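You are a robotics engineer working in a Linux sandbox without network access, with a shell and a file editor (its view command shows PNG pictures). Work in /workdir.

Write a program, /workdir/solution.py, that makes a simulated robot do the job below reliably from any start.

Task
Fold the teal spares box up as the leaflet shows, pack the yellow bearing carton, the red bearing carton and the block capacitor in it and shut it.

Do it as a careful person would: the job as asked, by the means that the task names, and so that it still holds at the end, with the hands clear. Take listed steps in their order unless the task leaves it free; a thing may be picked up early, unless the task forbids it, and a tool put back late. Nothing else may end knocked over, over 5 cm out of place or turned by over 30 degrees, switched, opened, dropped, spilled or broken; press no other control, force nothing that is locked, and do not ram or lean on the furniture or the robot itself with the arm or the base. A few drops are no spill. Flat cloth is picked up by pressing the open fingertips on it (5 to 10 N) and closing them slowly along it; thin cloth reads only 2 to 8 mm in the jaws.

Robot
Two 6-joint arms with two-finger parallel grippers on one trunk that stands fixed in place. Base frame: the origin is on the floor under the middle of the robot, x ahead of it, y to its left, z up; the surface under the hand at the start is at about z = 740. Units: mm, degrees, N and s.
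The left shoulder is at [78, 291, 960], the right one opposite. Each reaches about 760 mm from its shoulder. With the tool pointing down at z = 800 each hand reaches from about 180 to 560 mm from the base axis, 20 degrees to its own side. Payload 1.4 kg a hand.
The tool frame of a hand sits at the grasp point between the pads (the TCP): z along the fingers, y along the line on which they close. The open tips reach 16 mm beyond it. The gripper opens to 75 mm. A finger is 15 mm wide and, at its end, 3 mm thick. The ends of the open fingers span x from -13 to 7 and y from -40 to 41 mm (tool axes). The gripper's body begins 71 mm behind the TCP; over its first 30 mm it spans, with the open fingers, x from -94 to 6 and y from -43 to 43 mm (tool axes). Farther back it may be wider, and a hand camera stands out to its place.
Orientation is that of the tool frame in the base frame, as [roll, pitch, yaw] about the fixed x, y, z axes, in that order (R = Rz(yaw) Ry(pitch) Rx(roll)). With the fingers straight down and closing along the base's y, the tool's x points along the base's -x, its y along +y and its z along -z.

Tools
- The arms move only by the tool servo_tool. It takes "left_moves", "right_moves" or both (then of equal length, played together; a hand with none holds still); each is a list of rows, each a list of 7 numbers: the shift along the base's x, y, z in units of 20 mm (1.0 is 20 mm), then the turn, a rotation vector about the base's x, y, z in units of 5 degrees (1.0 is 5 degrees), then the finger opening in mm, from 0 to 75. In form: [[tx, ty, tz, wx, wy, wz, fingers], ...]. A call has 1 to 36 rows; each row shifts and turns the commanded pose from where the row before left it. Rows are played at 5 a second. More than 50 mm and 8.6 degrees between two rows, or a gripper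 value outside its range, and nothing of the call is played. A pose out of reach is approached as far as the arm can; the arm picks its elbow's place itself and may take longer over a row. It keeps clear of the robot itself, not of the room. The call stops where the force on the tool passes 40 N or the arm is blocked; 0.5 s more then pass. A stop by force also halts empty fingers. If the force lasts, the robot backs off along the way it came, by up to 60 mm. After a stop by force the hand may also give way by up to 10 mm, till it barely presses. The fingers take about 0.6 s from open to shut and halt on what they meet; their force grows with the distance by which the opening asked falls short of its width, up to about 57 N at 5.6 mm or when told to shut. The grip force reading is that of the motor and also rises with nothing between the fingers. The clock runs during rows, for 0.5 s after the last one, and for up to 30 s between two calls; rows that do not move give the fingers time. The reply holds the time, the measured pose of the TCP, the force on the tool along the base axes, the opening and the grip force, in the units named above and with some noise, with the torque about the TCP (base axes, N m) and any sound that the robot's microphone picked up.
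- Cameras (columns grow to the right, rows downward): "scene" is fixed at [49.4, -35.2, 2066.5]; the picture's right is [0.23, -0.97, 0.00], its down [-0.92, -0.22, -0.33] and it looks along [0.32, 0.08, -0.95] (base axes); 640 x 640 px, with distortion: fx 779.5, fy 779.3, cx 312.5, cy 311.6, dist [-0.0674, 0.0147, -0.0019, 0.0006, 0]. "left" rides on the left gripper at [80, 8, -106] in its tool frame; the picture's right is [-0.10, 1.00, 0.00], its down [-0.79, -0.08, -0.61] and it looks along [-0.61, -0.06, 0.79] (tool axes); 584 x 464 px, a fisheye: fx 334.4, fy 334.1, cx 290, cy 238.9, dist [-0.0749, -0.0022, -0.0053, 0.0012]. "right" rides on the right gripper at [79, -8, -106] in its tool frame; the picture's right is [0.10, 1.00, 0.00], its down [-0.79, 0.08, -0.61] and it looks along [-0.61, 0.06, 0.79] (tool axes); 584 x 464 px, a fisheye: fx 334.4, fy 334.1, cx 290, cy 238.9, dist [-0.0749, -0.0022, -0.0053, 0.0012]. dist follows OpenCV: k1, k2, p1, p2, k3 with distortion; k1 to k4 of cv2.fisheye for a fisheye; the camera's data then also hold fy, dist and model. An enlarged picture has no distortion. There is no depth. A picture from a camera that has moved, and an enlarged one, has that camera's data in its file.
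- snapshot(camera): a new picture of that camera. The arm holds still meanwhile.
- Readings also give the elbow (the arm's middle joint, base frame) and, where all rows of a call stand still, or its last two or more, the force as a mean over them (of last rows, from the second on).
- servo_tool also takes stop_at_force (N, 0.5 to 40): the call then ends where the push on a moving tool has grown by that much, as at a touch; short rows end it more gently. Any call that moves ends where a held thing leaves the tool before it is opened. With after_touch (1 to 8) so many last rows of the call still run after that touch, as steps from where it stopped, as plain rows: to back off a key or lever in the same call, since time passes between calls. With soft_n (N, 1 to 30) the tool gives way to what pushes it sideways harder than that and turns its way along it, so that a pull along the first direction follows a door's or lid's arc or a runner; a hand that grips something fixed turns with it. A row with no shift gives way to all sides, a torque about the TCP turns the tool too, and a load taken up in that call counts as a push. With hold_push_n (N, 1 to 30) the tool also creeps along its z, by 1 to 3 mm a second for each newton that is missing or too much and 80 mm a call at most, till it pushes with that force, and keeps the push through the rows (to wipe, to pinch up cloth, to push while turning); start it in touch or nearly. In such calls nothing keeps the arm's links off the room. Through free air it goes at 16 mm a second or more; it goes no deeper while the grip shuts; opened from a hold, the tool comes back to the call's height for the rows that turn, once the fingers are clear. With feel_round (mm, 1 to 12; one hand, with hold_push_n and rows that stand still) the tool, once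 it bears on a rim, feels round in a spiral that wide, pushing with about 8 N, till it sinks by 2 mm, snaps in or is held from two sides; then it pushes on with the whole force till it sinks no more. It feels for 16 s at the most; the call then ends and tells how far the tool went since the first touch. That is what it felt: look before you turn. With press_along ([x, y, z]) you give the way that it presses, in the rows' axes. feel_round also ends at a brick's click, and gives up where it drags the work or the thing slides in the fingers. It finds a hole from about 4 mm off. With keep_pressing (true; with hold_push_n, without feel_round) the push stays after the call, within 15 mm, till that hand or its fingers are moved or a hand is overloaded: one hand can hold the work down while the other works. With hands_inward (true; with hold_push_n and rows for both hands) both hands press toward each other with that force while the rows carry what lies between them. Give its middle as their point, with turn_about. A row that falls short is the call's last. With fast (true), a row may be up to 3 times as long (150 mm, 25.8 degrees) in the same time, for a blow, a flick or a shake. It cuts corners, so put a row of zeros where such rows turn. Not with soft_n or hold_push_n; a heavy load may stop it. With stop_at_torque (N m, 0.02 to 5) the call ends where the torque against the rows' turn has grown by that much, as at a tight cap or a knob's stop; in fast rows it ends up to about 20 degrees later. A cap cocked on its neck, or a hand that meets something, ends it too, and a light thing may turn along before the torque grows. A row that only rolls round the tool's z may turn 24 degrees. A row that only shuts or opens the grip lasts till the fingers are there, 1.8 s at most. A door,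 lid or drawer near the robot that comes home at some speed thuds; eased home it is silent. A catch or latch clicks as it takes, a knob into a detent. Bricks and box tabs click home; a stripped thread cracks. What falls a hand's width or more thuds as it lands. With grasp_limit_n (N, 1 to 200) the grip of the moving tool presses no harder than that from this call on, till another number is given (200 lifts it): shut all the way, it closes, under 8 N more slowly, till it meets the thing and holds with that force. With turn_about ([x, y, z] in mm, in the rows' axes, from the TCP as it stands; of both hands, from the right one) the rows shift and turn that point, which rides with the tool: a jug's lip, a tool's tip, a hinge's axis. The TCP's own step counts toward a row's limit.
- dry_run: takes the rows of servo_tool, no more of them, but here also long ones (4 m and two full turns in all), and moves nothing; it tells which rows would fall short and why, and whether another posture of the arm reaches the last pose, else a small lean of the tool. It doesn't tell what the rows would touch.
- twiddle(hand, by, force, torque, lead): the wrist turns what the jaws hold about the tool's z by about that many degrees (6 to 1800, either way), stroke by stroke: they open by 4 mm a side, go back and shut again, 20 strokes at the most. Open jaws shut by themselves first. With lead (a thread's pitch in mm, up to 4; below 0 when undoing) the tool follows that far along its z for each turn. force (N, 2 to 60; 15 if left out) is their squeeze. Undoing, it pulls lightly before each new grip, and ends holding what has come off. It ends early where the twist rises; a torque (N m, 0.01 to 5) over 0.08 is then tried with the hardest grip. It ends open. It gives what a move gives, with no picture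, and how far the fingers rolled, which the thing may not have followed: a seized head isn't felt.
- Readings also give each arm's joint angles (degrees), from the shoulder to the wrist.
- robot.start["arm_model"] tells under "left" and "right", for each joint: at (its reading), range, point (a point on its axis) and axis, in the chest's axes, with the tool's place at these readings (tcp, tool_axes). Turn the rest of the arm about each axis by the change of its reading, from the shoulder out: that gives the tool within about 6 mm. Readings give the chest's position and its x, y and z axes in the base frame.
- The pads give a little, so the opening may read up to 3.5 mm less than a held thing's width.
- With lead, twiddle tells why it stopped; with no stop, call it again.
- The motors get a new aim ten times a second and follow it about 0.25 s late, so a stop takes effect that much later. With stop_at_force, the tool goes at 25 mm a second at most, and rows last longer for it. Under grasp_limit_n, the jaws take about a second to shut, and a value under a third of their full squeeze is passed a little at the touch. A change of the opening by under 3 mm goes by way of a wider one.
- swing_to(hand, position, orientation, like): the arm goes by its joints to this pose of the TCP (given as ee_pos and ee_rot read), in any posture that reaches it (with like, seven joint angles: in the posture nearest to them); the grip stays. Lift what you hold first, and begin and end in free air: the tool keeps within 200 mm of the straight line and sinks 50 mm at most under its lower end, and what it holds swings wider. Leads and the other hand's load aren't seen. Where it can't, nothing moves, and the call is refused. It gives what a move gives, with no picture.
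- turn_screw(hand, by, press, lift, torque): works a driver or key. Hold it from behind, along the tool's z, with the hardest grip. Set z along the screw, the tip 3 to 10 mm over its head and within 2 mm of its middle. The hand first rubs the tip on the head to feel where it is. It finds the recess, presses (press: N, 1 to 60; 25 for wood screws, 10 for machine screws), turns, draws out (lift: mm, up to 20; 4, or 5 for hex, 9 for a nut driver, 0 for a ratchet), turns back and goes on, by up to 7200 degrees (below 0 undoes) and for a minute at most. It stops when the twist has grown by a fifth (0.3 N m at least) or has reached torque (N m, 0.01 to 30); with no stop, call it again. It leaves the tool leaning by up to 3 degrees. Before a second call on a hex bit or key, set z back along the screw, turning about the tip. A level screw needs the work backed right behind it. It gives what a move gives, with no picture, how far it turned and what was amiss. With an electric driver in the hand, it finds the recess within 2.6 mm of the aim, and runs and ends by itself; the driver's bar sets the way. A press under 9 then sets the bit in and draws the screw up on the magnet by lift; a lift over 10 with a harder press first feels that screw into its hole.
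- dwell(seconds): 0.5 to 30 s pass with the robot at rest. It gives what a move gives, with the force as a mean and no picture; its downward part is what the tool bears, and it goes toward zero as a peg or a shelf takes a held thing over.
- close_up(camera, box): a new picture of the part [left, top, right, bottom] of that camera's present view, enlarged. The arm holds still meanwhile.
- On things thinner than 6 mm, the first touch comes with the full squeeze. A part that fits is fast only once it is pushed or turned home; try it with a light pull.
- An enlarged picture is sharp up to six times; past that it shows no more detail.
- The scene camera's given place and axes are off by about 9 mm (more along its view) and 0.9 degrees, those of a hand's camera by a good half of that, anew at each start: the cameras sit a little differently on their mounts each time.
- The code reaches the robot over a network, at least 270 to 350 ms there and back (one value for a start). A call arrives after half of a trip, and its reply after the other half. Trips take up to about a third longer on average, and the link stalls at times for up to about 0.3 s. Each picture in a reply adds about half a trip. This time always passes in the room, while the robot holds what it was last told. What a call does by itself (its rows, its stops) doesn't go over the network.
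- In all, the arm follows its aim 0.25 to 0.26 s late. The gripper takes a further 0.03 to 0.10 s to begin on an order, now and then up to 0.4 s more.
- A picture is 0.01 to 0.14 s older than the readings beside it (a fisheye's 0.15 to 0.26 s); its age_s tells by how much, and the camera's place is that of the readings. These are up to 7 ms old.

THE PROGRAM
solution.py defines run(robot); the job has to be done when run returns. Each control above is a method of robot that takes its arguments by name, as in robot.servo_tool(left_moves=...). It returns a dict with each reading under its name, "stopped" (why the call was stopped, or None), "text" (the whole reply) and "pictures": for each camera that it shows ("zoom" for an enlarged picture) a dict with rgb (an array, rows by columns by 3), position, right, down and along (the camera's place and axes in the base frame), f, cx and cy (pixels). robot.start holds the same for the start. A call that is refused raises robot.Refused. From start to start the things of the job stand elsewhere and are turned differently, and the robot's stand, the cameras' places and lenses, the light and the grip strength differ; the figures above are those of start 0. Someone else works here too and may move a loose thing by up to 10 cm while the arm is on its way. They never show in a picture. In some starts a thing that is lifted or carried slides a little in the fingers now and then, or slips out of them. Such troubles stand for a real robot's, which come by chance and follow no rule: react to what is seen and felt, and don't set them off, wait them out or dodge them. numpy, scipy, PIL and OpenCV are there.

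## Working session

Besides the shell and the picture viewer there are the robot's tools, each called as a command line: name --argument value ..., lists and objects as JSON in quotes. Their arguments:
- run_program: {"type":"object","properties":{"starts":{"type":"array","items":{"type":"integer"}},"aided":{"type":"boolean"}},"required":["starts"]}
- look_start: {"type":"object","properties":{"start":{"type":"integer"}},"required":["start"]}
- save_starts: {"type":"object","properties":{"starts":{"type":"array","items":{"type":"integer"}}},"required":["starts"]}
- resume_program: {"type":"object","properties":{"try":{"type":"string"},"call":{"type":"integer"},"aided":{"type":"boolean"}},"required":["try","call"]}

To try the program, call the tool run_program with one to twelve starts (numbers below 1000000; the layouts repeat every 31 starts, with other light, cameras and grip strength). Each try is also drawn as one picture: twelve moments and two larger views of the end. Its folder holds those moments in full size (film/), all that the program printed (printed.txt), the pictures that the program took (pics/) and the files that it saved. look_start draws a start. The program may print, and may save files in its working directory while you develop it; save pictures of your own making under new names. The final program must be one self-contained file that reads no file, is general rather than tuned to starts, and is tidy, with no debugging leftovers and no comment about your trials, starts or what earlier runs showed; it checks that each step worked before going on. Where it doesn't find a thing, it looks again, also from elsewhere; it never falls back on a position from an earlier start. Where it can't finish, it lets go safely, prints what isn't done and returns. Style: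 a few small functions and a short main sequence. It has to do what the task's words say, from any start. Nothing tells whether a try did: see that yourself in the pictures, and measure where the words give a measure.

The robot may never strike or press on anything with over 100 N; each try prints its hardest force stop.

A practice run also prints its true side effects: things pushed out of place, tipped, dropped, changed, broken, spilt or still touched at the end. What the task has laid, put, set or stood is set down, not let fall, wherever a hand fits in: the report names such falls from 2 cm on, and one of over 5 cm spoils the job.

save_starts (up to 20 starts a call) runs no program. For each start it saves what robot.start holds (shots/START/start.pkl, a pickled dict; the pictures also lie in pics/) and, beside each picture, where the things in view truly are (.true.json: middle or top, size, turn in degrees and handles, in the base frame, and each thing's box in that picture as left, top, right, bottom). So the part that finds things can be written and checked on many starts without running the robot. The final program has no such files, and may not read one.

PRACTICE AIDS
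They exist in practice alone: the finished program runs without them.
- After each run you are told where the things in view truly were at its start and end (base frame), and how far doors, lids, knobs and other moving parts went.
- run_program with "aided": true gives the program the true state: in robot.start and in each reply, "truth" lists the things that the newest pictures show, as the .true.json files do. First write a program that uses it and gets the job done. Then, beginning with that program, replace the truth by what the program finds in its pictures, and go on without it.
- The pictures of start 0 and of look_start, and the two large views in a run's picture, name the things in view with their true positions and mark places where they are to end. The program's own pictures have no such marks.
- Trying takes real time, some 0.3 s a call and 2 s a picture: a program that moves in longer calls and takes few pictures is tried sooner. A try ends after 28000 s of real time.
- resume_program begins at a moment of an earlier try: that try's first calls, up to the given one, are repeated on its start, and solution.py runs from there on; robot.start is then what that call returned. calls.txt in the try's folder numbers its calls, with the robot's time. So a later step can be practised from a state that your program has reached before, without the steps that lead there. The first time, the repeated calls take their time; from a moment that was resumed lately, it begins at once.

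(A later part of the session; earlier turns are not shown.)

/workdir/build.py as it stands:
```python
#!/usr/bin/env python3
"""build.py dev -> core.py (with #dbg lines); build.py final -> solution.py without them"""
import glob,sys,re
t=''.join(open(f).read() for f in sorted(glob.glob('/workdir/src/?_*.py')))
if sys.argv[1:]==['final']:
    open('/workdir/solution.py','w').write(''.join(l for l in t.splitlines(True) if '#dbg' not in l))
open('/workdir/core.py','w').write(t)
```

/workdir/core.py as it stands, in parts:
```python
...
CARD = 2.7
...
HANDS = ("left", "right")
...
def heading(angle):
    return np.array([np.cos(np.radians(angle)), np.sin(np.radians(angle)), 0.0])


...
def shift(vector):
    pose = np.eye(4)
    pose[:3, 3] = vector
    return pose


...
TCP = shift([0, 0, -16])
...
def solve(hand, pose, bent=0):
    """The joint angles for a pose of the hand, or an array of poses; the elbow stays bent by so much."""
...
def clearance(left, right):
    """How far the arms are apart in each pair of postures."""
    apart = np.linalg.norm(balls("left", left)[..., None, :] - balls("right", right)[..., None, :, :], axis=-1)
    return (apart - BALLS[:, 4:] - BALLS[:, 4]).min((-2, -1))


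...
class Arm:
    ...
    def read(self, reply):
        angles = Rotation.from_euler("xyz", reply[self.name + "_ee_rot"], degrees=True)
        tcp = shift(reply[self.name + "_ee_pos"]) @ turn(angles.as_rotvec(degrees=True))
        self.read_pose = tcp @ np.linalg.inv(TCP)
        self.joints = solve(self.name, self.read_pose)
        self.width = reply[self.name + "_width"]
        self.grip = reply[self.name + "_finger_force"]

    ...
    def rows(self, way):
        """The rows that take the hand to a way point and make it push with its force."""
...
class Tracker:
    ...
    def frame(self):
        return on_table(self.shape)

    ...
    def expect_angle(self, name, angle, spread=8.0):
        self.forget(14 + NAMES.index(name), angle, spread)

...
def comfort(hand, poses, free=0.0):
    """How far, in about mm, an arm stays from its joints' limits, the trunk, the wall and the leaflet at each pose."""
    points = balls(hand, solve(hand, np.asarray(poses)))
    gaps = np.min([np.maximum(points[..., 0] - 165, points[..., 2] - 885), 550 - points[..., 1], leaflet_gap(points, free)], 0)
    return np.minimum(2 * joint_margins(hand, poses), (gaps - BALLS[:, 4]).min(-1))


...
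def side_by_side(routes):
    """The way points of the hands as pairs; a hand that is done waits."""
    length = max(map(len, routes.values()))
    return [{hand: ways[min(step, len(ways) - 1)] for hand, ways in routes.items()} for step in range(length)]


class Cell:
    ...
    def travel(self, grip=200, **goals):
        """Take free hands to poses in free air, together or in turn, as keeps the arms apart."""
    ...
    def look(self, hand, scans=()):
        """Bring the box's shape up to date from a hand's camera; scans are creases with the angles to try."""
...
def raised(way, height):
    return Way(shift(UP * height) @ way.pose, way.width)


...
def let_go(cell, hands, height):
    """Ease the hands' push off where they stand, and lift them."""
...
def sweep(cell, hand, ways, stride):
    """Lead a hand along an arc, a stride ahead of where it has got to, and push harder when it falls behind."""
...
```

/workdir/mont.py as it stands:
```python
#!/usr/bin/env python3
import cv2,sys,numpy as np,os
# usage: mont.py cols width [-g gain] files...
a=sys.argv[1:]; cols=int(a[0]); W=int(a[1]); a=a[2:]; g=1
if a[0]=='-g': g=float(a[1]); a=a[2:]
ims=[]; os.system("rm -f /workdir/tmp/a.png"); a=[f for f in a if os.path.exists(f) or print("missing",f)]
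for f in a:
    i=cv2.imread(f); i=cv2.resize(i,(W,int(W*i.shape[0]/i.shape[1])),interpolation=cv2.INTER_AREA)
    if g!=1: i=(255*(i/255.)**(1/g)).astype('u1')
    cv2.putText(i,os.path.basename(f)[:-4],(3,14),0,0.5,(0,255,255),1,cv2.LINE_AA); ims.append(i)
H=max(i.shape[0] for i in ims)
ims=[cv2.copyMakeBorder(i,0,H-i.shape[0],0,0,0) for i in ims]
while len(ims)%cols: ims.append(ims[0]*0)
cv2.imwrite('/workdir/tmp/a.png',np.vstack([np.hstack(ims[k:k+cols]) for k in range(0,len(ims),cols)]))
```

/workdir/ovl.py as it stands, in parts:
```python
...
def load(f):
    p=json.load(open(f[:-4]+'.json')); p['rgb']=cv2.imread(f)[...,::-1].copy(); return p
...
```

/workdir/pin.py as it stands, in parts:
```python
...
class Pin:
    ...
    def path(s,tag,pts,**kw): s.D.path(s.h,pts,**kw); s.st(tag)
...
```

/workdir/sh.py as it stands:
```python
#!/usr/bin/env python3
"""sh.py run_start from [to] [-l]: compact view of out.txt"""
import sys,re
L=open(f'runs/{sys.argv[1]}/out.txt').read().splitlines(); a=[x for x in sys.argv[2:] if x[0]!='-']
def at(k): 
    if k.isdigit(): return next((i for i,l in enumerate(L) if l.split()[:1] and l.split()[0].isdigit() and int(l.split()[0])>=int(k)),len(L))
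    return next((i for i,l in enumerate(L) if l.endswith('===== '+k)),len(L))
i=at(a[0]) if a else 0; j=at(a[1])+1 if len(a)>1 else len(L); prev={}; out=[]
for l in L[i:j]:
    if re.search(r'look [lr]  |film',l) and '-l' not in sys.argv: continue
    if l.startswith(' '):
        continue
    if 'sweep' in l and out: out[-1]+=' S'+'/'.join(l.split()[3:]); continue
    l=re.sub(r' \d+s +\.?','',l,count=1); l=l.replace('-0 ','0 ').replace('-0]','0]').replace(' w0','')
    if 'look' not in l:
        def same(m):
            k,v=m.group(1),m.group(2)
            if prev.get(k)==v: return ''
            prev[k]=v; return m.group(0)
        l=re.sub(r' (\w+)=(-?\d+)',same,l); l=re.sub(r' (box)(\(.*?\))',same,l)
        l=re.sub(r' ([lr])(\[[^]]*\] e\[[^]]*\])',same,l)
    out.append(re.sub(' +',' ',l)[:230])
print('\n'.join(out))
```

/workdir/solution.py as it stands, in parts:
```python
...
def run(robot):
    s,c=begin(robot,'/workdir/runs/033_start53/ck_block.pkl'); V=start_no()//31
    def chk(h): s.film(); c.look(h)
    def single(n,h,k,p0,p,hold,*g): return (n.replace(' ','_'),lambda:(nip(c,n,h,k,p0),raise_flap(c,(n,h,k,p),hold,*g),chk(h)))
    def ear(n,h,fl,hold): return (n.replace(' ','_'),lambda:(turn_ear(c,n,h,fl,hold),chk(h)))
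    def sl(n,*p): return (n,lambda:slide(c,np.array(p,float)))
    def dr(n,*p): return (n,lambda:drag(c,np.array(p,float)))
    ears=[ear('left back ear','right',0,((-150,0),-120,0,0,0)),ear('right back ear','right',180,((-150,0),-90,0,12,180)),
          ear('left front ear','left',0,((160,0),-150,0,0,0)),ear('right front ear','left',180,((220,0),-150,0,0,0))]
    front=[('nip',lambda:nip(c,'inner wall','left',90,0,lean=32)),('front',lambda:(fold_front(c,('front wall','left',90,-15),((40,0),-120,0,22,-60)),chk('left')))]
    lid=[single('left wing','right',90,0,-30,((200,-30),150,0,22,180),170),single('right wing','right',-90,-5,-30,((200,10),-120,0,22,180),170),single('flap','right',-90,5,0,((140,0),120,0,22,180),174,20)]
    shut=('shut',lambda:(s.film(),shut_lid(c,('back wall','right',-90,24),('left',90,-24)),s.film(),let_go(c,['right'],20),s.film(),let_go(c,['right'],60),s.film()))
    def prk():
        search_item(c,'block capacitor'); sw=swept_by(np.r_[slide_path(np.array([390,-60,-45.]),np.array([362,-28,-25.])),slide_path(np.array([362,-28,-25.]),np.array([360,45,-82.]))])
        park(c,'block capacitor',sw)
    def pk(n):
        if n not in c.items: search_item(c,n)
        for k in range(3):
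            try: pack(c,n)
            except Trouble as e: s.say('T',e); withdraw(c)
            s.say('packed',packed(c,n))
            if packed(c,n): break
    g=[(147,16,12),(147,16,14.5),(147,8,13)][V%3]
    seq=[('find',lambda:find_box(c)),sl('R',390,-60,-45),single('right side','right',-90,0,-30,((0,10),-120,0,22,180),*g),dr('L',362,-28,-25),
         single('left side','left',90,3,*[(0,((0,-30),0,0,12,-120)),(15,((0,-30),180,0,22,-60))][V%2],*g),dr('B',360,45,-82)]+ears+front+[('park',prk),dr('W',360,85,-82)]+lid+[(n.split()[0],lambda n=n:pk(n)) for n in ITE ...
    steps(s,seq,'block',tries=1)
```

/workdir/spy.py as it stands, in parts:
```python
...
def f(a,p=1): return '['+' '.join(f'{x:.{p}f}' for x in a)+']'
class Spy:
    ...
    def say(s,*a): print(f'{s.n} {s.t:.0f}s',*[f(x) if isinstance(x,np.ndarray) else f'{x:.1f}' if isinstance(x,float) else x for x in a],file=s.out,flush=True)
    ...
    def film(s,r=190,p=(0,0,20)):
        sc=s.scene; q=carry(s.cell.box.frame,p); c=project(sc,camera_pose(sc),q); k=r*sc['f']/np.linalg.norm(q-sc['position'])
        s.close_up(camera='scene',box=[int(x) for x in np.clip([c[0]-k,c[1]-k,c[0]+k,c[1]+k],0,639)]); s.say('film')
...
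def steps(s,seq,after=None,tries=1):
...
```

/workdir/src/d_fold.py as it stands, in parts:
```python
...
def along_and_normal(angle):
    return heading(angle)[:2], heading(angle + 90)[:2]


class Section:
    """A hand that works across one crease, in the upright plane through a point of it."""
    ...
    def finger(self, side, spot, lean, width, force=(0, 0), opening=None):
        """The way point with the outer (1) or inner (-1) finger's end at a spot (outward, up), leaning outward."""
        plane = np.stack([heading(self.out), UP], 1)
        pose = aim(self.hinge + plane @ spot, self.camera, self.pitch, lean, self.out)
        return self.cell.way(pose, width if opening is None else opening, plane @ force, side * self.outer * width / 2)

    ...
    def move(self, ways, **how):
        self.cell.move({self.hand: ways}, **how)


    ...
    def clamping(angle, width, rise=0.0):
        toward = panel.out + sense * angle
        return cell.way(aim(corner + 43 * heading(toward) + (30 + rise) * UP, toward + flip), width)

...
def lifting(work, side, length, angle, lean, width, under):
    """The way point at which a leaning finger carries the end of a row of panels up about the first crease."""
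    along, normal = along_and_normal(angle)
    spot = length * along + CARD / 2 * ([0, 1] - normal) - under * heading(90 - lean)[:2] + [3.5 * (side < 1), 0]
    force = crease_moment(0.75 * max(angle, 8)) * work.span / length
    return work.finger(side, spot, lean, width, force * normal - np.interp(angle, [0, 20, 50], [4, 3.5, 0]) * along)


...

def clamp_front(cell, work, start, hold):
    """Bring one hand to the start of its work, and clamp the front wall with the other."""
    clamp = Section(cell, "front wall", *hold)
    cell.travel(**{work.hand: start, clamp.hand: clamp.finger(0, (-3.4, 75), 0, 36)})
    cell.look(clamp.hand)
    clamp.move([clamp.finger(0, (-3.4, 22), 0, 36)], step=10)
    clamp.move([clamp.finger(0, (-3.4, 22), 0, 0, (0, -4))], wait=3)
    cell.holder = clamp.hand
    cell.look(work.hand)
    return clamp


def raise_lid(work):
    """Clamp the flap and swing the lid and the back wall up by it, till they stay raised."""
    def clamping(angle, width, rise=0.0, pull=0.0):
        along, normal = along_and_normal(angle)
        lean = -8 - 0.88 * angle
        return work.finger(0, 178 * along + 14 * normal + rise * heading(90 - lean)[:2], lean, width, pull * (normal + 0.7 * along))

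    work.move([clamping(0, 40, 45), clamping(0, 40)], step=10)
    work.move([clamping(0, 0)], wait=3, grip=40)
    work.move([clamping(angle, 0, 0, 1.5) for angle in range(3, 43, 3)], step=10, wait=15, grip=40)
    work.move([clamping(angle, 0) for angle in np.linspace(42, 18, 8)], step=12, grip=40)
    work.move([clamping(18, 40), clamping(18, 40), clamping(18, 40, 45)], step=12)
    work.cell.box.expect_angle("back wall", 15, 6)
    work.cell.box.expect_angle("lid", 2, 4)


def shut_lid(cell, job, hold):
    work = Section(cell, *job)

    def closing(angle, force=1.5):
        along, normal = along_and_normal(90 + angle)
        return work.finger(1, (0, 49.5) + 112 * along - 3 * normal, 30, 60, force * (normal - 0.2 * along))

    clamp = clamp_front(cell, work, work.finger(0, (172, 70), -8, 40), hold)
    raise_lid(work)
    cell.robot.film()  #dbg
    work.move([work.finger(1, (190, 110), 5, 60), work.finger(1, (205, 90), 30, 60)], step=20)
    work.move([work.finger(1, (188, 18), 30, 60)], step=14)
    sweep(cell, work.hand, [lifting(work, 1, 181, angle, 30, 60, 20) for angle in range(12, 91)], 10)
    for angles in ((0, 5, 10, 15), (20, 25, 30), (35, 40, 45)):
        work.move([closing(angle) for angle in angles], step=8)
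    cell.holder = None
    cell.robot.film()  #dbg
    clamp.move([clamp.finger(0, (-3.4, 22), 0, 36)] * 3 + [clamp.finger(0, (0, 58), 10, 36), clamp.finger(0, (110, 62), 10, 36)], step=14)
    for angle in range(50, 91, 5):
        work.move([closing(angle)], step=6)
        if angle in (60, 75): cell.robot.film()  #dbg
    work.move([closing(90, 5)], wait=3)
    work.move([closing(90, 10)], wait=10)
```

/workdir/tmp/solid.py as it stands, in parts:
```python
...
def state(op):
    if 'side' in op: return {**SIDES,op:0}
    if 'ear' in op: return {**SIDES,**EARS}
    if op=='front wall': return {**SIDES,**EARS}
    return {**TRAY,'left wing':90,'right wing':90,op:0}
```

```bash
cd /workdir; ./sh.py 035_start53 350 | cut -c1-200; cd runs/035_start53/pics; ls *zoom.png; cd /workdir; ./mont.py 3 420 $(ls runs/035_start53/pics/*zoom.png | tail -6)
```

```text
358 r[245 -2 71] e[1 -2 -1] w40 l[-65 1 76] e[3 1 -2] w36 box(355,75,0,-84,t0) wt=80 lf=104 iw=99 fw=90 rfe=90 rlw=97 ls=89 llw=95 rs=89 lbe=88 
360 l[-68 0 26] e[0 0 1] w36 
361 l[-68 1 25] e[0 1 0] w8 F[0 0 -4] box(358,73,1,-83,t0) wt=81 rlw=96 llw=94 
363 r[252 -3 15] e[2 -3 -2] w40 l[-69 0 25] e[0 1 0] w9 F[0 0 -4] lfe=90 
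364 r[251 -4 13] e[2 -4 -3] w2 w9 F[0 0 -4] box(358,73,0,-83,t0) lf=98 
365 r[198 -4 135] e[4 -4 2] w2 F[0 0 2] l[-68 1 24] e[1 2 0] w9 F[0 0 -4] box(359,72,1,-83,t0) lf=90 lid=12 
366 r[239 -3 72] e[3 -3 1] w2 l[-68 1 24] e[1 2 -1] w9 F[0 0 -4] lf=96 lid=2 
367 r[219 -1 112] e[0 -1 0] w40 l[-68 0 24] e[1 2 0] w9 F[0 0 -4] box(359,72,0,-83,t0) 
369 r[251 -3 106] e[1 -3 -2] w60 w8 F[0 0 -4] 
370 r[234 -1 33] e[0 -1 -3] w60 w8 F[0 0 -4] box(358,72,0,-83,t0) 
371 r[201 -4 68] e[-2 -4 0] w60 F[-4 0 0] w8 F[2 0 -4] box(358,72,0,-84,t0) lid=3  S10/10/1.0
372 r[187 -5 97] e[-3 -5 0] w60 F[-3 0 0] w8 F[1 0 -4] box(358,72,1,-84,t0) lid=7  S20/21/1.0
373 r[166 -5 124] e[-3 -5 0] w60 F[-2 0 0] l[-68 1 24] e[1 2 0] w8 F[1 0 -4] lid=10  S31/32/0.9
374 r[141 -5 146] e[-2 -5 -1] w60 F[-1 0 1] l[-68 1 24] e[0 2 0] w8 F[1 0 -4] box(358,73,1,-84,t0) lid=11  S42/42/0.8
375 r[115 -5 162] e[-1 -5 -2] w60 F[-1 0 1] l[-69 0 24] e[0 2 0] w8 F[1 0 -4] lid=12  S52/52/0.8
376 r[86 -4 173] e[0 -4 -2] w60 F[-1 0 0] l[-68 0 24] e[0 2 0] w8 F[1 0 -4] lid=11  S62/62/0.8
377 r[56 -4 180] e[0 -4 -1] w60 F[-1 0 0] w8 F[1 0 -4] lid=10  S72/72/0.8
378 r[38 -4 181] e[1 -4 -1] w60 F[-1 0 0] w8 F[1 0 -4]  S78/78/0.8
379 r[20 -2 174] e[0 -2 -2] w60 F[-1 0 -1] l[-69 1 24] e[0 2 0] w8 F[1 0 -4] lid=14 
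380 r[-6 -1 164] e[1 -1 -2] w60 F[-1 0 -1] w8 F[1 0 -4] lid=29 
381 r[-26 -2 151] e[6 -2 2] w60 F[-1 0 -1] w8 F[0 0 -4] box(358,73,0,-84,t0) lid=41 
383 l[-180 -1 65] e[2 -1 0] w36 box(358,86,0,-83,t0) lf=84 lid=38 iw=98 
384 r[-40 0 141] e[-1 0 0] w60 F[-1 0 -1] lid=46 
385 r[-46 -1 134] e[-2 -1 0] w60 F[-1 0 -1] lid=52 
386 r[-51 0 125] e[-1 0 0] w60 F[0 0 -1] box(358,85,0,-83,t0) lid=58 
388 r[-56 0 117] e[-1 0 0] w60 F[0 0 -1] lid=63 
389 r[-59 0 109] e[-1 0 1] w60 F[0 0 -2] lid=69 
390 r[-62 0 101] e[0 0 2] w60 F[0 0 -2] lf=80 lid=74 
392 r[-66 2 101] e[-1 2 11] w60 F[0 0 -2] box(360,90,0,-83,t0) fw=89 
393 r[-69 5 100] e[-3 5 21] w60 F[0 0 -2] box(362,93,0,-83,t0) 
394 r[-76 10 88] e[-10 10 18] w60 F[0 0 -2] box(367,99,0,-83,t0) lf=54 lid=83 fw=90 
395 r[-74 11 84] e[-7 11 14] w60 F[1 0 -5] lf=32 lid=89 
396 r[-81 17 91] e[-14 17 21] w60 F[2 0 -10] box(367,98,0,-83,t0) lf=35 lid=87 stopped in row 12 (right hand): the arm was blocked (hand on something outside); the commanded pose is now the measured o
396TROUBLE a move was stopped: stopped in row 12 (right hand): the arm was blocked (hand on something outside); the commanded pose is now the measured one
398 l[-180 -3 85] e[-1 -2 0] w51 r[-80 15 88] e[-2 -1 1] w75 box(367,96,0,-83,t0) lf=30 lid=89 
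398===== shut
415_zoom.png
426_zoom.png
441_zoom.png
446_zoom.png
450_zoom.png
456_zoom.png
```

View /workdir/tmp/a.png

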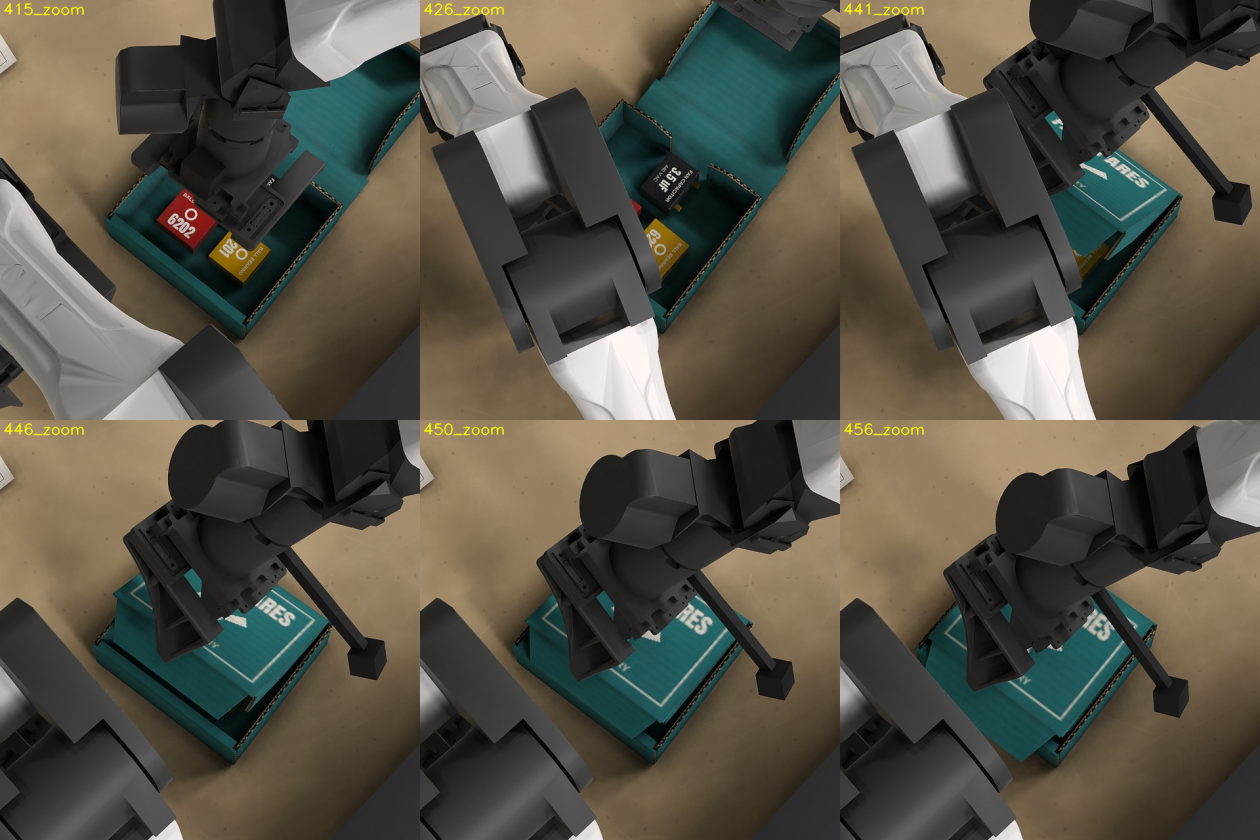

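```bash
cd /workdir
python3 - <<'E'
s=open('src/d_fold.py').read()
s=s.replace("lean = -8 - 0.88 * angle","lean = -15 - 0.95 * angle").replace("range(3, 43, 3)], step=10, wait=15","range(3, 37, 3)], step=10, wait=15").replace("np.linspace(42, 18, 8)","np.linspace(36, 15, 8)").replace("clamping(18, 40","clamping(15, 40")
s=s.replace("(172, 70), -8, 40)","(164, 70), -15, 40)").replace("(188, 18), 30, 60","(190, 13), 30, 60").replace("for angle in range(12, 91)], 10)","for angle in range(9, 91)], 10)")
s=s.replace("((0, 5, 10, 15), (20, 25, 30), (35, 40, 45))","((0, 5, 10, 15), (20, 25, 30))").replace("range(50, 91, 5)","range(35, 91, 5)")
s=s.replace("[clamp.finger(0, (0, 58), 10, 36), clamp.finger(0, (110, 62), 10, 36)]","[clamp.finger(0, (4, 56), 10, 36), clamp.finger(0, (110, 62), 10, 36)]")
s=s.replace("""    work.move([closing(90, 5)], wait=3)
    work.move([closing(90, 10)], wait=10)
""","""    work.move([closing(90, 4)], wait=10)
""").replace("        if angle in (60, 75): cell.robot.film()  #dbg\n","")
open('src/d_fold.py','w').write(s)
s=open('solution.py').read()
s=s.replace("let_go(c,['right'],20),s.film(),let_go(c,['right'],60),s.film()","let_go(c,['right'],20),let_go(c,['right'],30),let_go(c,['right'],60),s.film()")
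open('solution.py','w').write(s)
E
./build.py
```

```text
(no output)
```

resume_program --try "033_start53" --call 356 --aided true

```text
start 53: the program ran to its end; ended at 907 s after 44 calls; force stops 0; side effects: none; picture: runs/036_start53/film.png
truly, at the start (base frame, mm): teal spares box middle [483.0, 2.0, 741.0], turned -157.0 degrees; bearing carton middle [335.0, 324.0, 748.0], turned 118.0 degrees; teal spares box inside top [484.0, 0.0, 743.0], turned -157.0 degrees; bearing carton middle [542.0, 443.0, 748.0], turned -41.0 degrees; block capacitor middle [280.0, -210.0, 750.0], turned 137.0 degrees; teal spares box right side middle [391.0, -38.0, 741.0], turned to -0.0 degrees (shut 90.0, open 0.0); teal spares box right back ear middle [428.0, -125.0, 741.0], turned to 0.0 degrees (shut 90.0, open 0.0); teal spares box right front ear middle [353.0, 52.0, 741.0], turned to -0.0 degrees (shut 90.0, open 0.0); teal spares box inner wall middle [425.0, 140.0, 741.0], turned to 0.0 degrees (shut 90.0, open 0.0); teal spares box right lid wing middle [474.0, -208.0, 741.0], turned to 0.0 degrees (shut 90.0, open 0.0); teal spares box wall top middle [435.0, 115.0, 741.0], turned to -0.0 degrees (shut 90.0, open 0.0); teal spares box back wall middle [521.0, -86.0, 741.0], turned to -0.0 degrees (shut 90.0, open 0.0); teal spares box front wall middle [446.0, 90.0, 741.0], turned to -0.0 degrees (shut 90.0, open 0.0); teal spares box lid middle [556.0, -170.0, 741.0], turned to 0.0 degrees (shut 90.0, open 0.0); teal spares box left front ear middle [538.0, 131.0, 741.0], turned to -0.0 degrees (shut 90.0, open 0.0); teal spares box left side middle [576.0, 41.0, 741.0], turned to -0.0 degrees (shut 90.0, open 0.0)
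truly, at the end (base frame, mm): teal spares box middle [357.0, 73.0, 741.0], turned -175.0 degrees; bearing carton middle [327.0, 87.0, 751.0], turned 94.0 degrees; teal spares box inside top [357.0, 72.0, 743.0], turned -175.0 degrees; bearing carton middle [384.0, 93.0, 751.0], turned -175.0 degrees; block capacitor middle [359.0, 34.0, 753.0], turned 95.0 degrees; teal spares box lid flap middle [361.0, 21.0, 898.0], turned to 103.3 degrees (shut 90.0, open 0.0); teal spares box wall top middle [351.0, 142.0, 790.0], turned to 80.5 degrees (shut 90.0, open 0.0); teal spares box front wall middle [351.0, 145.0, 766.0], turned to 89.5 degrees (shut 90.0, open 0.0); teal spares box inner wall middle [351.0, 138.0, 767.0], turned to 98.5 degrees (shut 90.0, open 0.0); teal spares box right front ear middle [304.0, 137.0, 766.0], turned to 89.6 degrees (shut 90.0, open 0.0); teal spares box right lid wing middle [293.0, 0.0, 842.0], turned to 96.5 degrees (shut 90.0, open 0.0); teal spares box lid middle [364.0, -12.0, 843.0], turned to 53.7 degrees (shut 90.0, open 0.0); teal spares box left lid wing middle [433.0, 12.0, 842.0], turned to 94.4 degrees (shut 90.0, open 0.0); teal spares box right side middle [280.0, 67.0, 766.0], turned to 89.6 degrees (shut 90.0, open 0.0); teal spares box left side middle [433.0, 80.0, 766.0], turned to 89.6 degrees (shut 90.0, open 0.0); teal spares box right back ear middle [313.0, 1.0, 766.0], turned to 88.8 degrees (shut 90.0, open 0.0)
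truly, parts that move: teal spares box right side turns from 90 (shut) to 0 (open) degrees: -0 at the start, -0 to 89.6 on the way, 89.6 at the end; teal spares box right back ear turns from 90 (shut) to 0 (open) degrees: 0 at the start, 0 to 88.8 on the way, 88.8 at the end; teal spares box right front ear turns from 90 (shut) to 0 (open) degrees: -0 at the start, -0 to 89.6 on the way, 89.6 at the end; teal spares box inner wall turns from 90 (shut) to 0 (open) degrees: 0 at the start, 0 to 99.7 on the way, 98.5 at the end; teal spares box right lid wing turns from 90 (shut) to 0 (open) degrees: 0 at the start, 0 to 96.6 on the way, 96.5 at the end; teal spares box wall top turns from 90 (shut) to 0 (open) degrees: -0 at the start, -0 to 80.9 on the way, 80.5 at the end; teal spares box back wall turns from 90 (shut) to 0 (open) degrees: -0 at the start, -0 to 90.5 on the way, 90.5 at the end; teal spares box front wall turns from 90 (shut) to 0 (open) degrees: -0 at the start, -0 to 89.8 on the way, 89.5 at the end
```

```bash
cd /workdir; ./sh.py 036_start53 362 | cut -c1-200; ./mont.py 3 420 $(ls runs/036_start53/pics/*zoom.png | tail -3)
```

```text
363 r[251 -3 15] e[1 -3 -1] w40 l[-68 -2 25] e[1 -1 0] w8 F[0 0 -4] box(356,71,0,-84,t0) lf=104 iw=100 fw=90 wt=81 lfe=90 rfe=90 rlw=96 llw=94 ls=89 rs=89 
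364 r[250 -3 14] e[1 -3 -3] w2 w9 F[0 0 -4] lf=105 
365 r[209 -4 121] e[1 -4 2] w2 F[0 0 2] l[-67 -2 25] e[2 -1 0] w9 F[0 0 -4] box(357,70,1,-84,t0) lf=99 lid=12 
366 r[241 -3 64] e[1 -3 1] w2 w9 F[0 0 -4] box(357,71,0,-84,t0) lf=103 lid=3 
367 r[218 -2 101] e[1 -2 -1] w40 l[-67 -2 25] e[2 0 0] w8 F[0 0 -4] 
369 r[251 -4 107] e[1 -4 -1] w60 w8 F[0 0 -4] 
370 r[235 -3 28] e[0 -3 -3] w60 w8 F[0 0 -4] 
371 r[213 -4 56] e[6 -4 -3] w60 F[-4 0 0] l[-67 -2 25] e[2 -1 0] w8 F[2 0 -4] lid=2  S10/8/1.0
372 r[204 -4 81] e[7 -4 -2] w61 F[-4 0 0] l[-67 -2 25] e[2 0 0] w8 F[2 0 -4] lid=7  S18/17/1.0
373 r[181 -3 109] e[-2 -3 2] w60 F[-3 0 0] l[-67 -2 25] e[1 -1 0] w8 F[1 0 -4] lid=11  S27/28/1.0
374 r[156 -3 134] e[-4 -3 1] w60 F[-2 0 1] l[-67 -2 25] e[1 0 0] w8 F[1 0 -4] box(357,71,1,-84,t0) lid=12  S38/39/1.0
375 r[131 -3 153] e[-1 -3 -1] w60 F[-1 0 1] l[-68 -2 25] e[1 -1 0] w8 F[1 0 -4]  S49/49/0.9
376 r[103 -3 170] e[-2 -3 1] w60 F[-1 0 1] l[-67 -2 25] e[1 -1 0] w8 F[1 0 -4] lid=11  S59/60/0.9
377 r[71 -3 179] e[0 -3 0] w60 F[-1 0 0] l[-68 -2 25] e[1 -1 0] w8 F[1 0 -4]  S70/70/0.8
378 r[40 -3 182] e[0 -3 -1] w60 F[-1 0 0] w8 F[1 0 -4] lid=10  S80/80/0.8
379 r[19 -3 175] e[0 -3 -1] w60 F[-1 0 -1] w8 F[1 0 -4] box(357,71,0,-84,t0) lid=14 
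380 r[-7 -3 164] e[1 -3 -1] w60 F[-1 0 -1] w8 F[1 0 -4] lid=29 
382 l[-180 -3 65] e[2 -3 0] w36 box(356,72,0,-85,t0) wt=80 iw=98 bw=90 
383 r[-16 -3 159] e[1 -3 -1] w60 F[-1 0 -1] lid=34 
384 r[-25 -2 154] e[0 -2 -1] w60 F[-1 0 -1] box(357,74,0,-85,t0) lid=40 
385 r[-32 -2 148] e[0 -2 -1] w60 F[-1 0 -1] lid=44 
386 r[-39 -2 140] e[-1 -2 -2] w60 F[-1 0 -1] lid=50 
387 r[-45 -1 132] e[0 -1 -1] w60 F[-1 0 -1] lid=56 
388 r[-50 -1 125] e[0 -1 -1] w60 F[0 0 -1] lid=60 
389 r[-54 -2 116] e[1 -2 -1] w60 F[0 0 -1] lid=66 
390 r[-58 -1 106] e[1 -1 -2] w60 F[0 0 -2] lid=72 
391 r[-61 -1 96] e[1 -1 -3] w60 F[0 0 -2] lid=78 
392 r[-63 0 88] e[2 0 -2] w60 F[0 0 -2] lid=83 
393 r[-63 -2 78] e[3 -2 -2] w60 F[0 0 -2] box(357,73,0,-85,t0) lid=88 
394 r[-64 -2 70] e[3 -2 0] w60 F[0 0 -2] lid=92 
395 r[-62 -1 69] e[4 -1 -1] w60 F[1 0 -4] lf=104 lid=93 rs=90 ls=90 
397 r[-61 -2 91] e[1 -1 1] w60 lf=103 lid=84 
398 r[-60 -5 119] e[1 -2 -1] w60 lid=72 
399 r[-58 -5 179] e[1 -1 -1] w60 lid=54 
400===== shut
```

View /workdir/tmp/a.png

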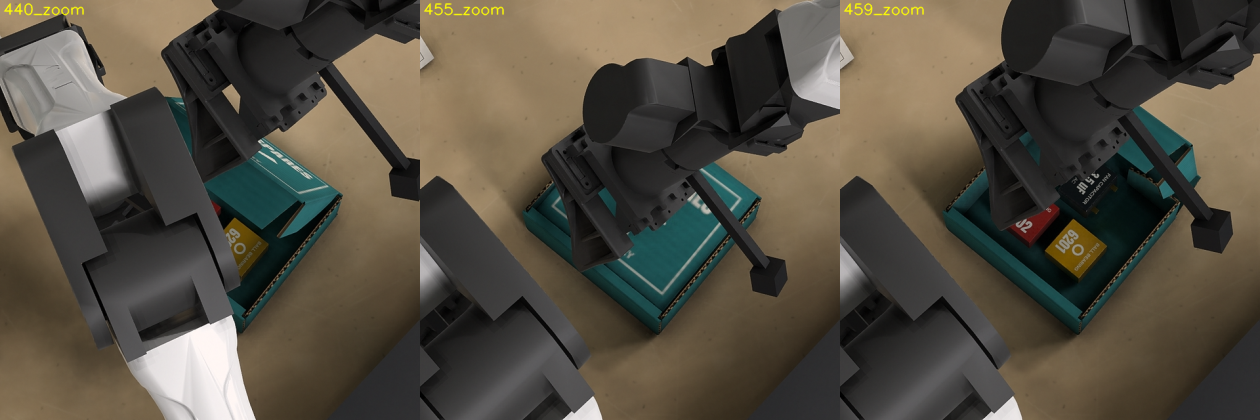

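```bash
cd /workdir
python3 - <<'E'
s=open('src/d_fold.py').read()
i=s.index('def clamp_front(')
s=s[:i]+'''def on_lid(wall, lid, far, under=0.0):
    """A spot so far along the lid and so far under its middle plane, with the back wall and the lid at these angles."""
    along, normal = along_and_normal(wall + lid)
    return (0, CARD / 2) + 48.2 * heading(wall)[:2] + far * along + under * normal


def raise_lid(work):
    """Clamp the flap and swing the lid and the back wall up by it, till they stay raised."""
    def clamping(angle, width, rise=0.0, pull=0.0):
        along, normal = along_and_normal(angle)
        lean = 18 - angle
        return work.finger(0, on_lid(angle, 0, 137, 14) + rise * heading(90 - lean)[:2], lean, width, pull * (normal + 0.7 * along))

    work.move([clamping(0, 44, 45), clamping(0, 44)], step=10)
    work.move([clamping(0, 0)], wait=3, grip=40)
    work.move([clamping(angle, 0, 0, 1.5) for angle in range(3, 40, 3)], step=10, wait=15, grip=40)
    work.move([clamping(angle, 0) for angle in np.linspace(39, 15, 8)], step=12, grip=40)
    work.move([clamping(15, 44), clamping(15, 44), clamping(15, 44, 45)], step=12)


def crease_lid(cell, job, hold):
    """With the front wall clamped, fold the back wall up and the lid over; then let both spring back."""
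    work, clamp = Section(cell, *job), Section(cell, "front wall", *hold)

    def closing(wall, lid, force=1.5):
        along, normal = along_and_normal(wall + lid)
        return work.finger(1, on_lid(wall, lid, 112, -3), 30, 70, force * (normal - 0.2 * along))

    cell.travel(**{work.hand: work.finger(0, (203, 70), 18, 44), clamp.hand: clamp.finger(0, (-3.4, 75), 0, 36)})
    cell.look(clamp.hand)
    clamp.move([clamp.finger(0, (-3.4, 22), 0, 36)], step=10)
    clamp.move([clamp.finger(0, (-3.4, 22), 0, 0, (0, -4))], wait=3)
    cell.holder = clamp.hand
    cell.look(work.hand)
    raise_lid(work)
    work.move([work.finger(1, spot, 30, 70) for spot in ((235, 95), (192, 15))], step=14)
    sweep(cell, work.hand, [lifting(work, 1, 181, angle, 30, 70, 20) for angle in range(9, 91)], 10)
    work.move([closing(90, lid) for lid in range(0, 26, 5)], step=8)
    cell.holder = None
    cell.robot.film()  #dbg
    clamp.move([clamp.finger(0, (-3.4, 22), 0, 26)] * 3 + [clamp.finger(0, (4, 56), 10, 26), clamp.finger(0, (110, 62), 10, 0)], step=14)
    work.move([closing(90, lid) for lid in range(30, 71, 5)], step=7, wait=10)
    work.move([closing(wall, lid, 0) for wall, lid in ((90, 60), (88, 50), (75, 42), (60, 36), (45, 30), (30, 25))], step=12)
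    cell.box.expect_angle("back wall", 52, 6)
    cell.box.expect_angle("lid", 38, 6)


def steer(cell, goals, bias):
    """Take both hands to way points under load, adding what they fall short by to their bias."""
    for _ in range(3):
        cell.move({hand: [way._replace(pose=shift(bias[hand]) @ way.pose)] for hand, way in goals.items()}, step=4)
        misses = {hand: (way.pose - cell.arms[hand].pose)[:3, 3] for hand, way in goals.items()}
        cell.robot.say("   steer", *[misses[hand] @ cell.box.frame[:3, :3] for hand in goals])  #dbg
        if np.abs(list(misses.values())).max() < 1.5:
            return
        for hand, miss in misses.items():
            bias[hand] += miss


def tuck_flap(cell, job, tuck):
    """Hold the lid nearly shut from behind, bend the flap in front just enough to go inside, and press the lid home."""
    back, front = Section(cell, "back wall", *job), Section(cell, "back wall", *tuck)

    def holding_lid(wall, lid, lean, force=3.2, prop=0.0):
        way = back.finger(-1, on_lid(wall, lid, 62, -2), lean, 67, force * along_and_normal(wall + lid)[1], opening=65)
        return way._replace(push=way.push + back.finger(1, (0, 0), lean, 65, (-prop, 0)).push)

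    def tucking(lid, flap, share=1.0, off=1.4):
        along, normal = along_and_normal(85 + lid + flap)
        force = share * np.interp(flap, [58, 98], [0, 6.5]) * normal
        return {front.hand: front.finger(1, on_lid(85, lid, 133) + 23 * along - off * normal, -25, 6, force, opening=0),
                back.hand: holding_lid(85, lid, 102 - lid, prop=force[0])}

    cell.travel(**{back.hand: holding_lid(35, 25, 29, 0), front.hand: front.finger(0, (-215, 115), -25, 0)})
    back.move([holding_lid(wall, lid, 29, force) for wall, lid, force in
               ((50, 36, 0), (65, 42, 0.7), (78, 48, 1.5), (88, 55, 2.3), (90, 62, 3), (87, 70, 3.2))], step=7, wait=2)
    cell.box.expect_angle("back wall", 88, 3)
    cell.box.expect_angle("lid", 69, 4)
    cell.robot.film()  #dbg
    front.move([tucking(73, 50, off=16)[front.hand]], step=14, wait=1)
    cell.look(front.hand)
    bias = {hand: np.zeros(3) for hand in HANDS}
    steer(cell, tucking(73, 50), bias)
    for flap in (65, 80):
        steer(cell, tucking(73, flap), bias)
    for flap in (92, 98, 104, 110):
        steer(cell, tucking(73, flap), bias)
        goals = tucking(82, flap)
        cell.move({hand: [way._replace(pose=shift(bias[hand]) @ way.pose)] for hand, way in goals.items()}, step=4, wait=2)
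        cell.robot.say("   high", (cell.arms[front.hand].pose - goals[front.hand].pose)[2, 3])  #dbg
        if (cell.arms[front.hand].pose - goals[front.hand].pose)[2, 3] < 6:
            break
    cell.robot.film()  #dbg
    cell.move({hand: [way] for hand, way in tucking(82, 90, 0).items()}, step=3)
    front.move([front.finger(0, spot, -25, 0) for spot in ((-145, 70), (-140, 95), (-115, 85))], step=10)
    for lid, force in ((86, 0), (90, 2), (94, 3), (95, 7)):
        cell.move({front.hand: [front.finger(0, on_lid(86, lid, 118, -2.5), -25, 0, (0, -force))], back.hand: [holding_lid(86, lid, 104 - lid, 2)]}, step=4)
    cell.robot.film()  #dbg
    let_go(cell, [back.hand], 60)
    let_go(cell, [front.hand], 60)
'''
open('src/d_fold.py','w').write(s)
s=open('solution.py').read()
s=s.replace("033_start53/ck_block","032_start53/ck_red").replace("steps(s,seq,'block'","steps(s,seq,'red'")
i=s.index("    shut=("); j=s.index("\n",i)
s=s[:i]+"""    shut=[('crease',lambda:(c.box.expect_angle('flap',62,5),crease_lid(c,('back wall','right',-90,24),('left',90,-24)))),('tuck',lambda:(tuck_flap(c,('right',-90,20),('left',-90,-10)),s.film(),let_go(c,['left'],10),s.dwell(seconds=20),let_go(c,['left'],10),s.film()))]"""+s[j:]
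s=s.replace("+[shut]","+shut")
open('solution.py','w').write(s)
E
./build.py; cat > tmp/dry.py <<'E'
"""offline: run steps with a fake robot that follows exactly; print comfort and clearance per play"""
import sys,pickle; sys.path.insert(0,'/workdir')
from spy import *
class Fake:
    def __getattr__(s,k): return lambda *a,**kw: None
def dry(ck):
    n,c,sc=pickle.load(open(ck,'rb')); b=c.box; b.shape=b.state[12:]; c.robot=Fake()
    for i,a in enumerate(c.arms.values()): a.offsets=b.state[6*i:6*i+6]
    def play(routes,grip=200):
        cl=[];cf={h:[] for h in HANDS}; jm={h:[] for h in HANDS}
        for ways in side_by_side(routes):
            for h,w in ways.items():
                a=c.arms[h]; a.rows(w); a.joints=a.wanted+a.flex; a.width=w.width; cf[h].append(comfort(h,[w.pose])[0])
            cl.append(clearance(*[solve(h,c.arms[h].command@np.linalg.inv(TCP))+c.arms[h].offsets for h in HANDS]))
        B=np.linalg.inv(c.box.frame)
        print(' '.join(f"{h[0]}{f((B@c.arms[h].way.pose)[:3,3],0)} cf{min(cf[h]):.0f}" for h in routes),f'clear {min(cl):.0f} rows {len(cl)}')
    c.play=play; c.look=lambda *a,**k:None; c.settle=lambda a:None
    return c
E
cat > tmp/d1.py <<'E'
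from dry import *
c=dry('/workdir/runs/032_start53/ck_red.pkl')
crease_lid(c,('back wall','right',-90,24),('left',90,-24)); print()
tuck_flap(c,('right',-90,20),('left',-90,-10))
E
cd tmp; python3 d1.py
```

```text
r[274 0 73] cf56 l[-68 0 78] cf18 clear 193 rows 15
l[-68 0 25] cf24 clear 266 rows 6
l[-68 0 25] cf37 clear 269 rows 4
r[257 0 18] cf72 l[-68 0 25] cf37 clear 249 rows 7
r[257 0 18] cf72 l[-68 0 25] cf37 clear 249 rows 4
r[207 0 131] cf69 l[-68 0 25] cf37 clear 136 rows 28
r[247 0 65] cf69 l[-68 0 25] cf37 clear 135 rows 8
r[249 0 110] cf78 l[-68 0 25] cf37 clear 214 rows 6
r[233 0 35] cf70 l[-68 0 25] cf37 clear 236 rows 11
r[203 0 62] cf70 l[-68 0 25] cf37 clear 201 rows 6
r[190 0 91] cf74 l[-68 0 25] cf37 clear 192 rows 4
r[173 0 117] cf74 l[-68 0 25] cf37 clear 182 rows 4
r[151 0 140] cf71 l[-68 0 25] cf37 clear 170 rows 4
r[126 0 159] cf69 l[-68 0 25] cf37 clear 157 rows 4
r[97 0 173] cf77 l[-68 0 25] cf37 clear 139 rows 4
r[67 0 182] cf90 l[-68 0 25] cf37 clear 111 rows 4
r[36 0 185] cf97 l[-68 0 25] cf37 clear 82 rows 4
r[-3 0 172] cf87 l[-68 0 25] cf37 clear 41 rows 12
l[-182 0 65] cf36 clear 41 rows 14
r[-63 0 111] cf45 clear 99 rows 28
r[150 0 136] cf46 clear 98 rows 25

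r[173 0 68] cf71 l[-144 0 116] cf29 clear 283 rows 6
r[47 0 61] cf65 clear 160 rows 25
l[-78 0 102] cf60 clear 101 rows 6
l[-71 0 89] cf72 r[48 0 60] cf65 clear 95 rows 4
l[-68 0 84] cf78 r[48 0 60] cf65 clear 89 rows 2
l[-64 -0 80] cf80 r[48 0 60] cf65 clear 77 rows 2
l[-60 0 78] cf82 r[48 0 60] cf65 clear 61 rows 2
l[-62 0 57] cf84 r[47 0 56] cf64 clear 53 rows 8
l[-63 0 57] cf90 r[47 0 56] cf64 clear 66 rows 2
l[-44 0 86] cf74 clear 58 rows 8
l[-42 0 69] cf82 r[46 0 52] cf63 clear 50 rows 5
l[-43 0 61] cf88 r[46 0 50] cf62 clear 48 rows 3
l[-43 0 53] cf91 r[46 0 48] cf61 clear 43 rows 3
l[-43 0 51] cf94 r[46 0 47] cf61 clear 47 rows 1
r[46 0 107] cf61 clear 50 rows 5
l[-43 -0 111] cf71 clear 38 rows 6
```

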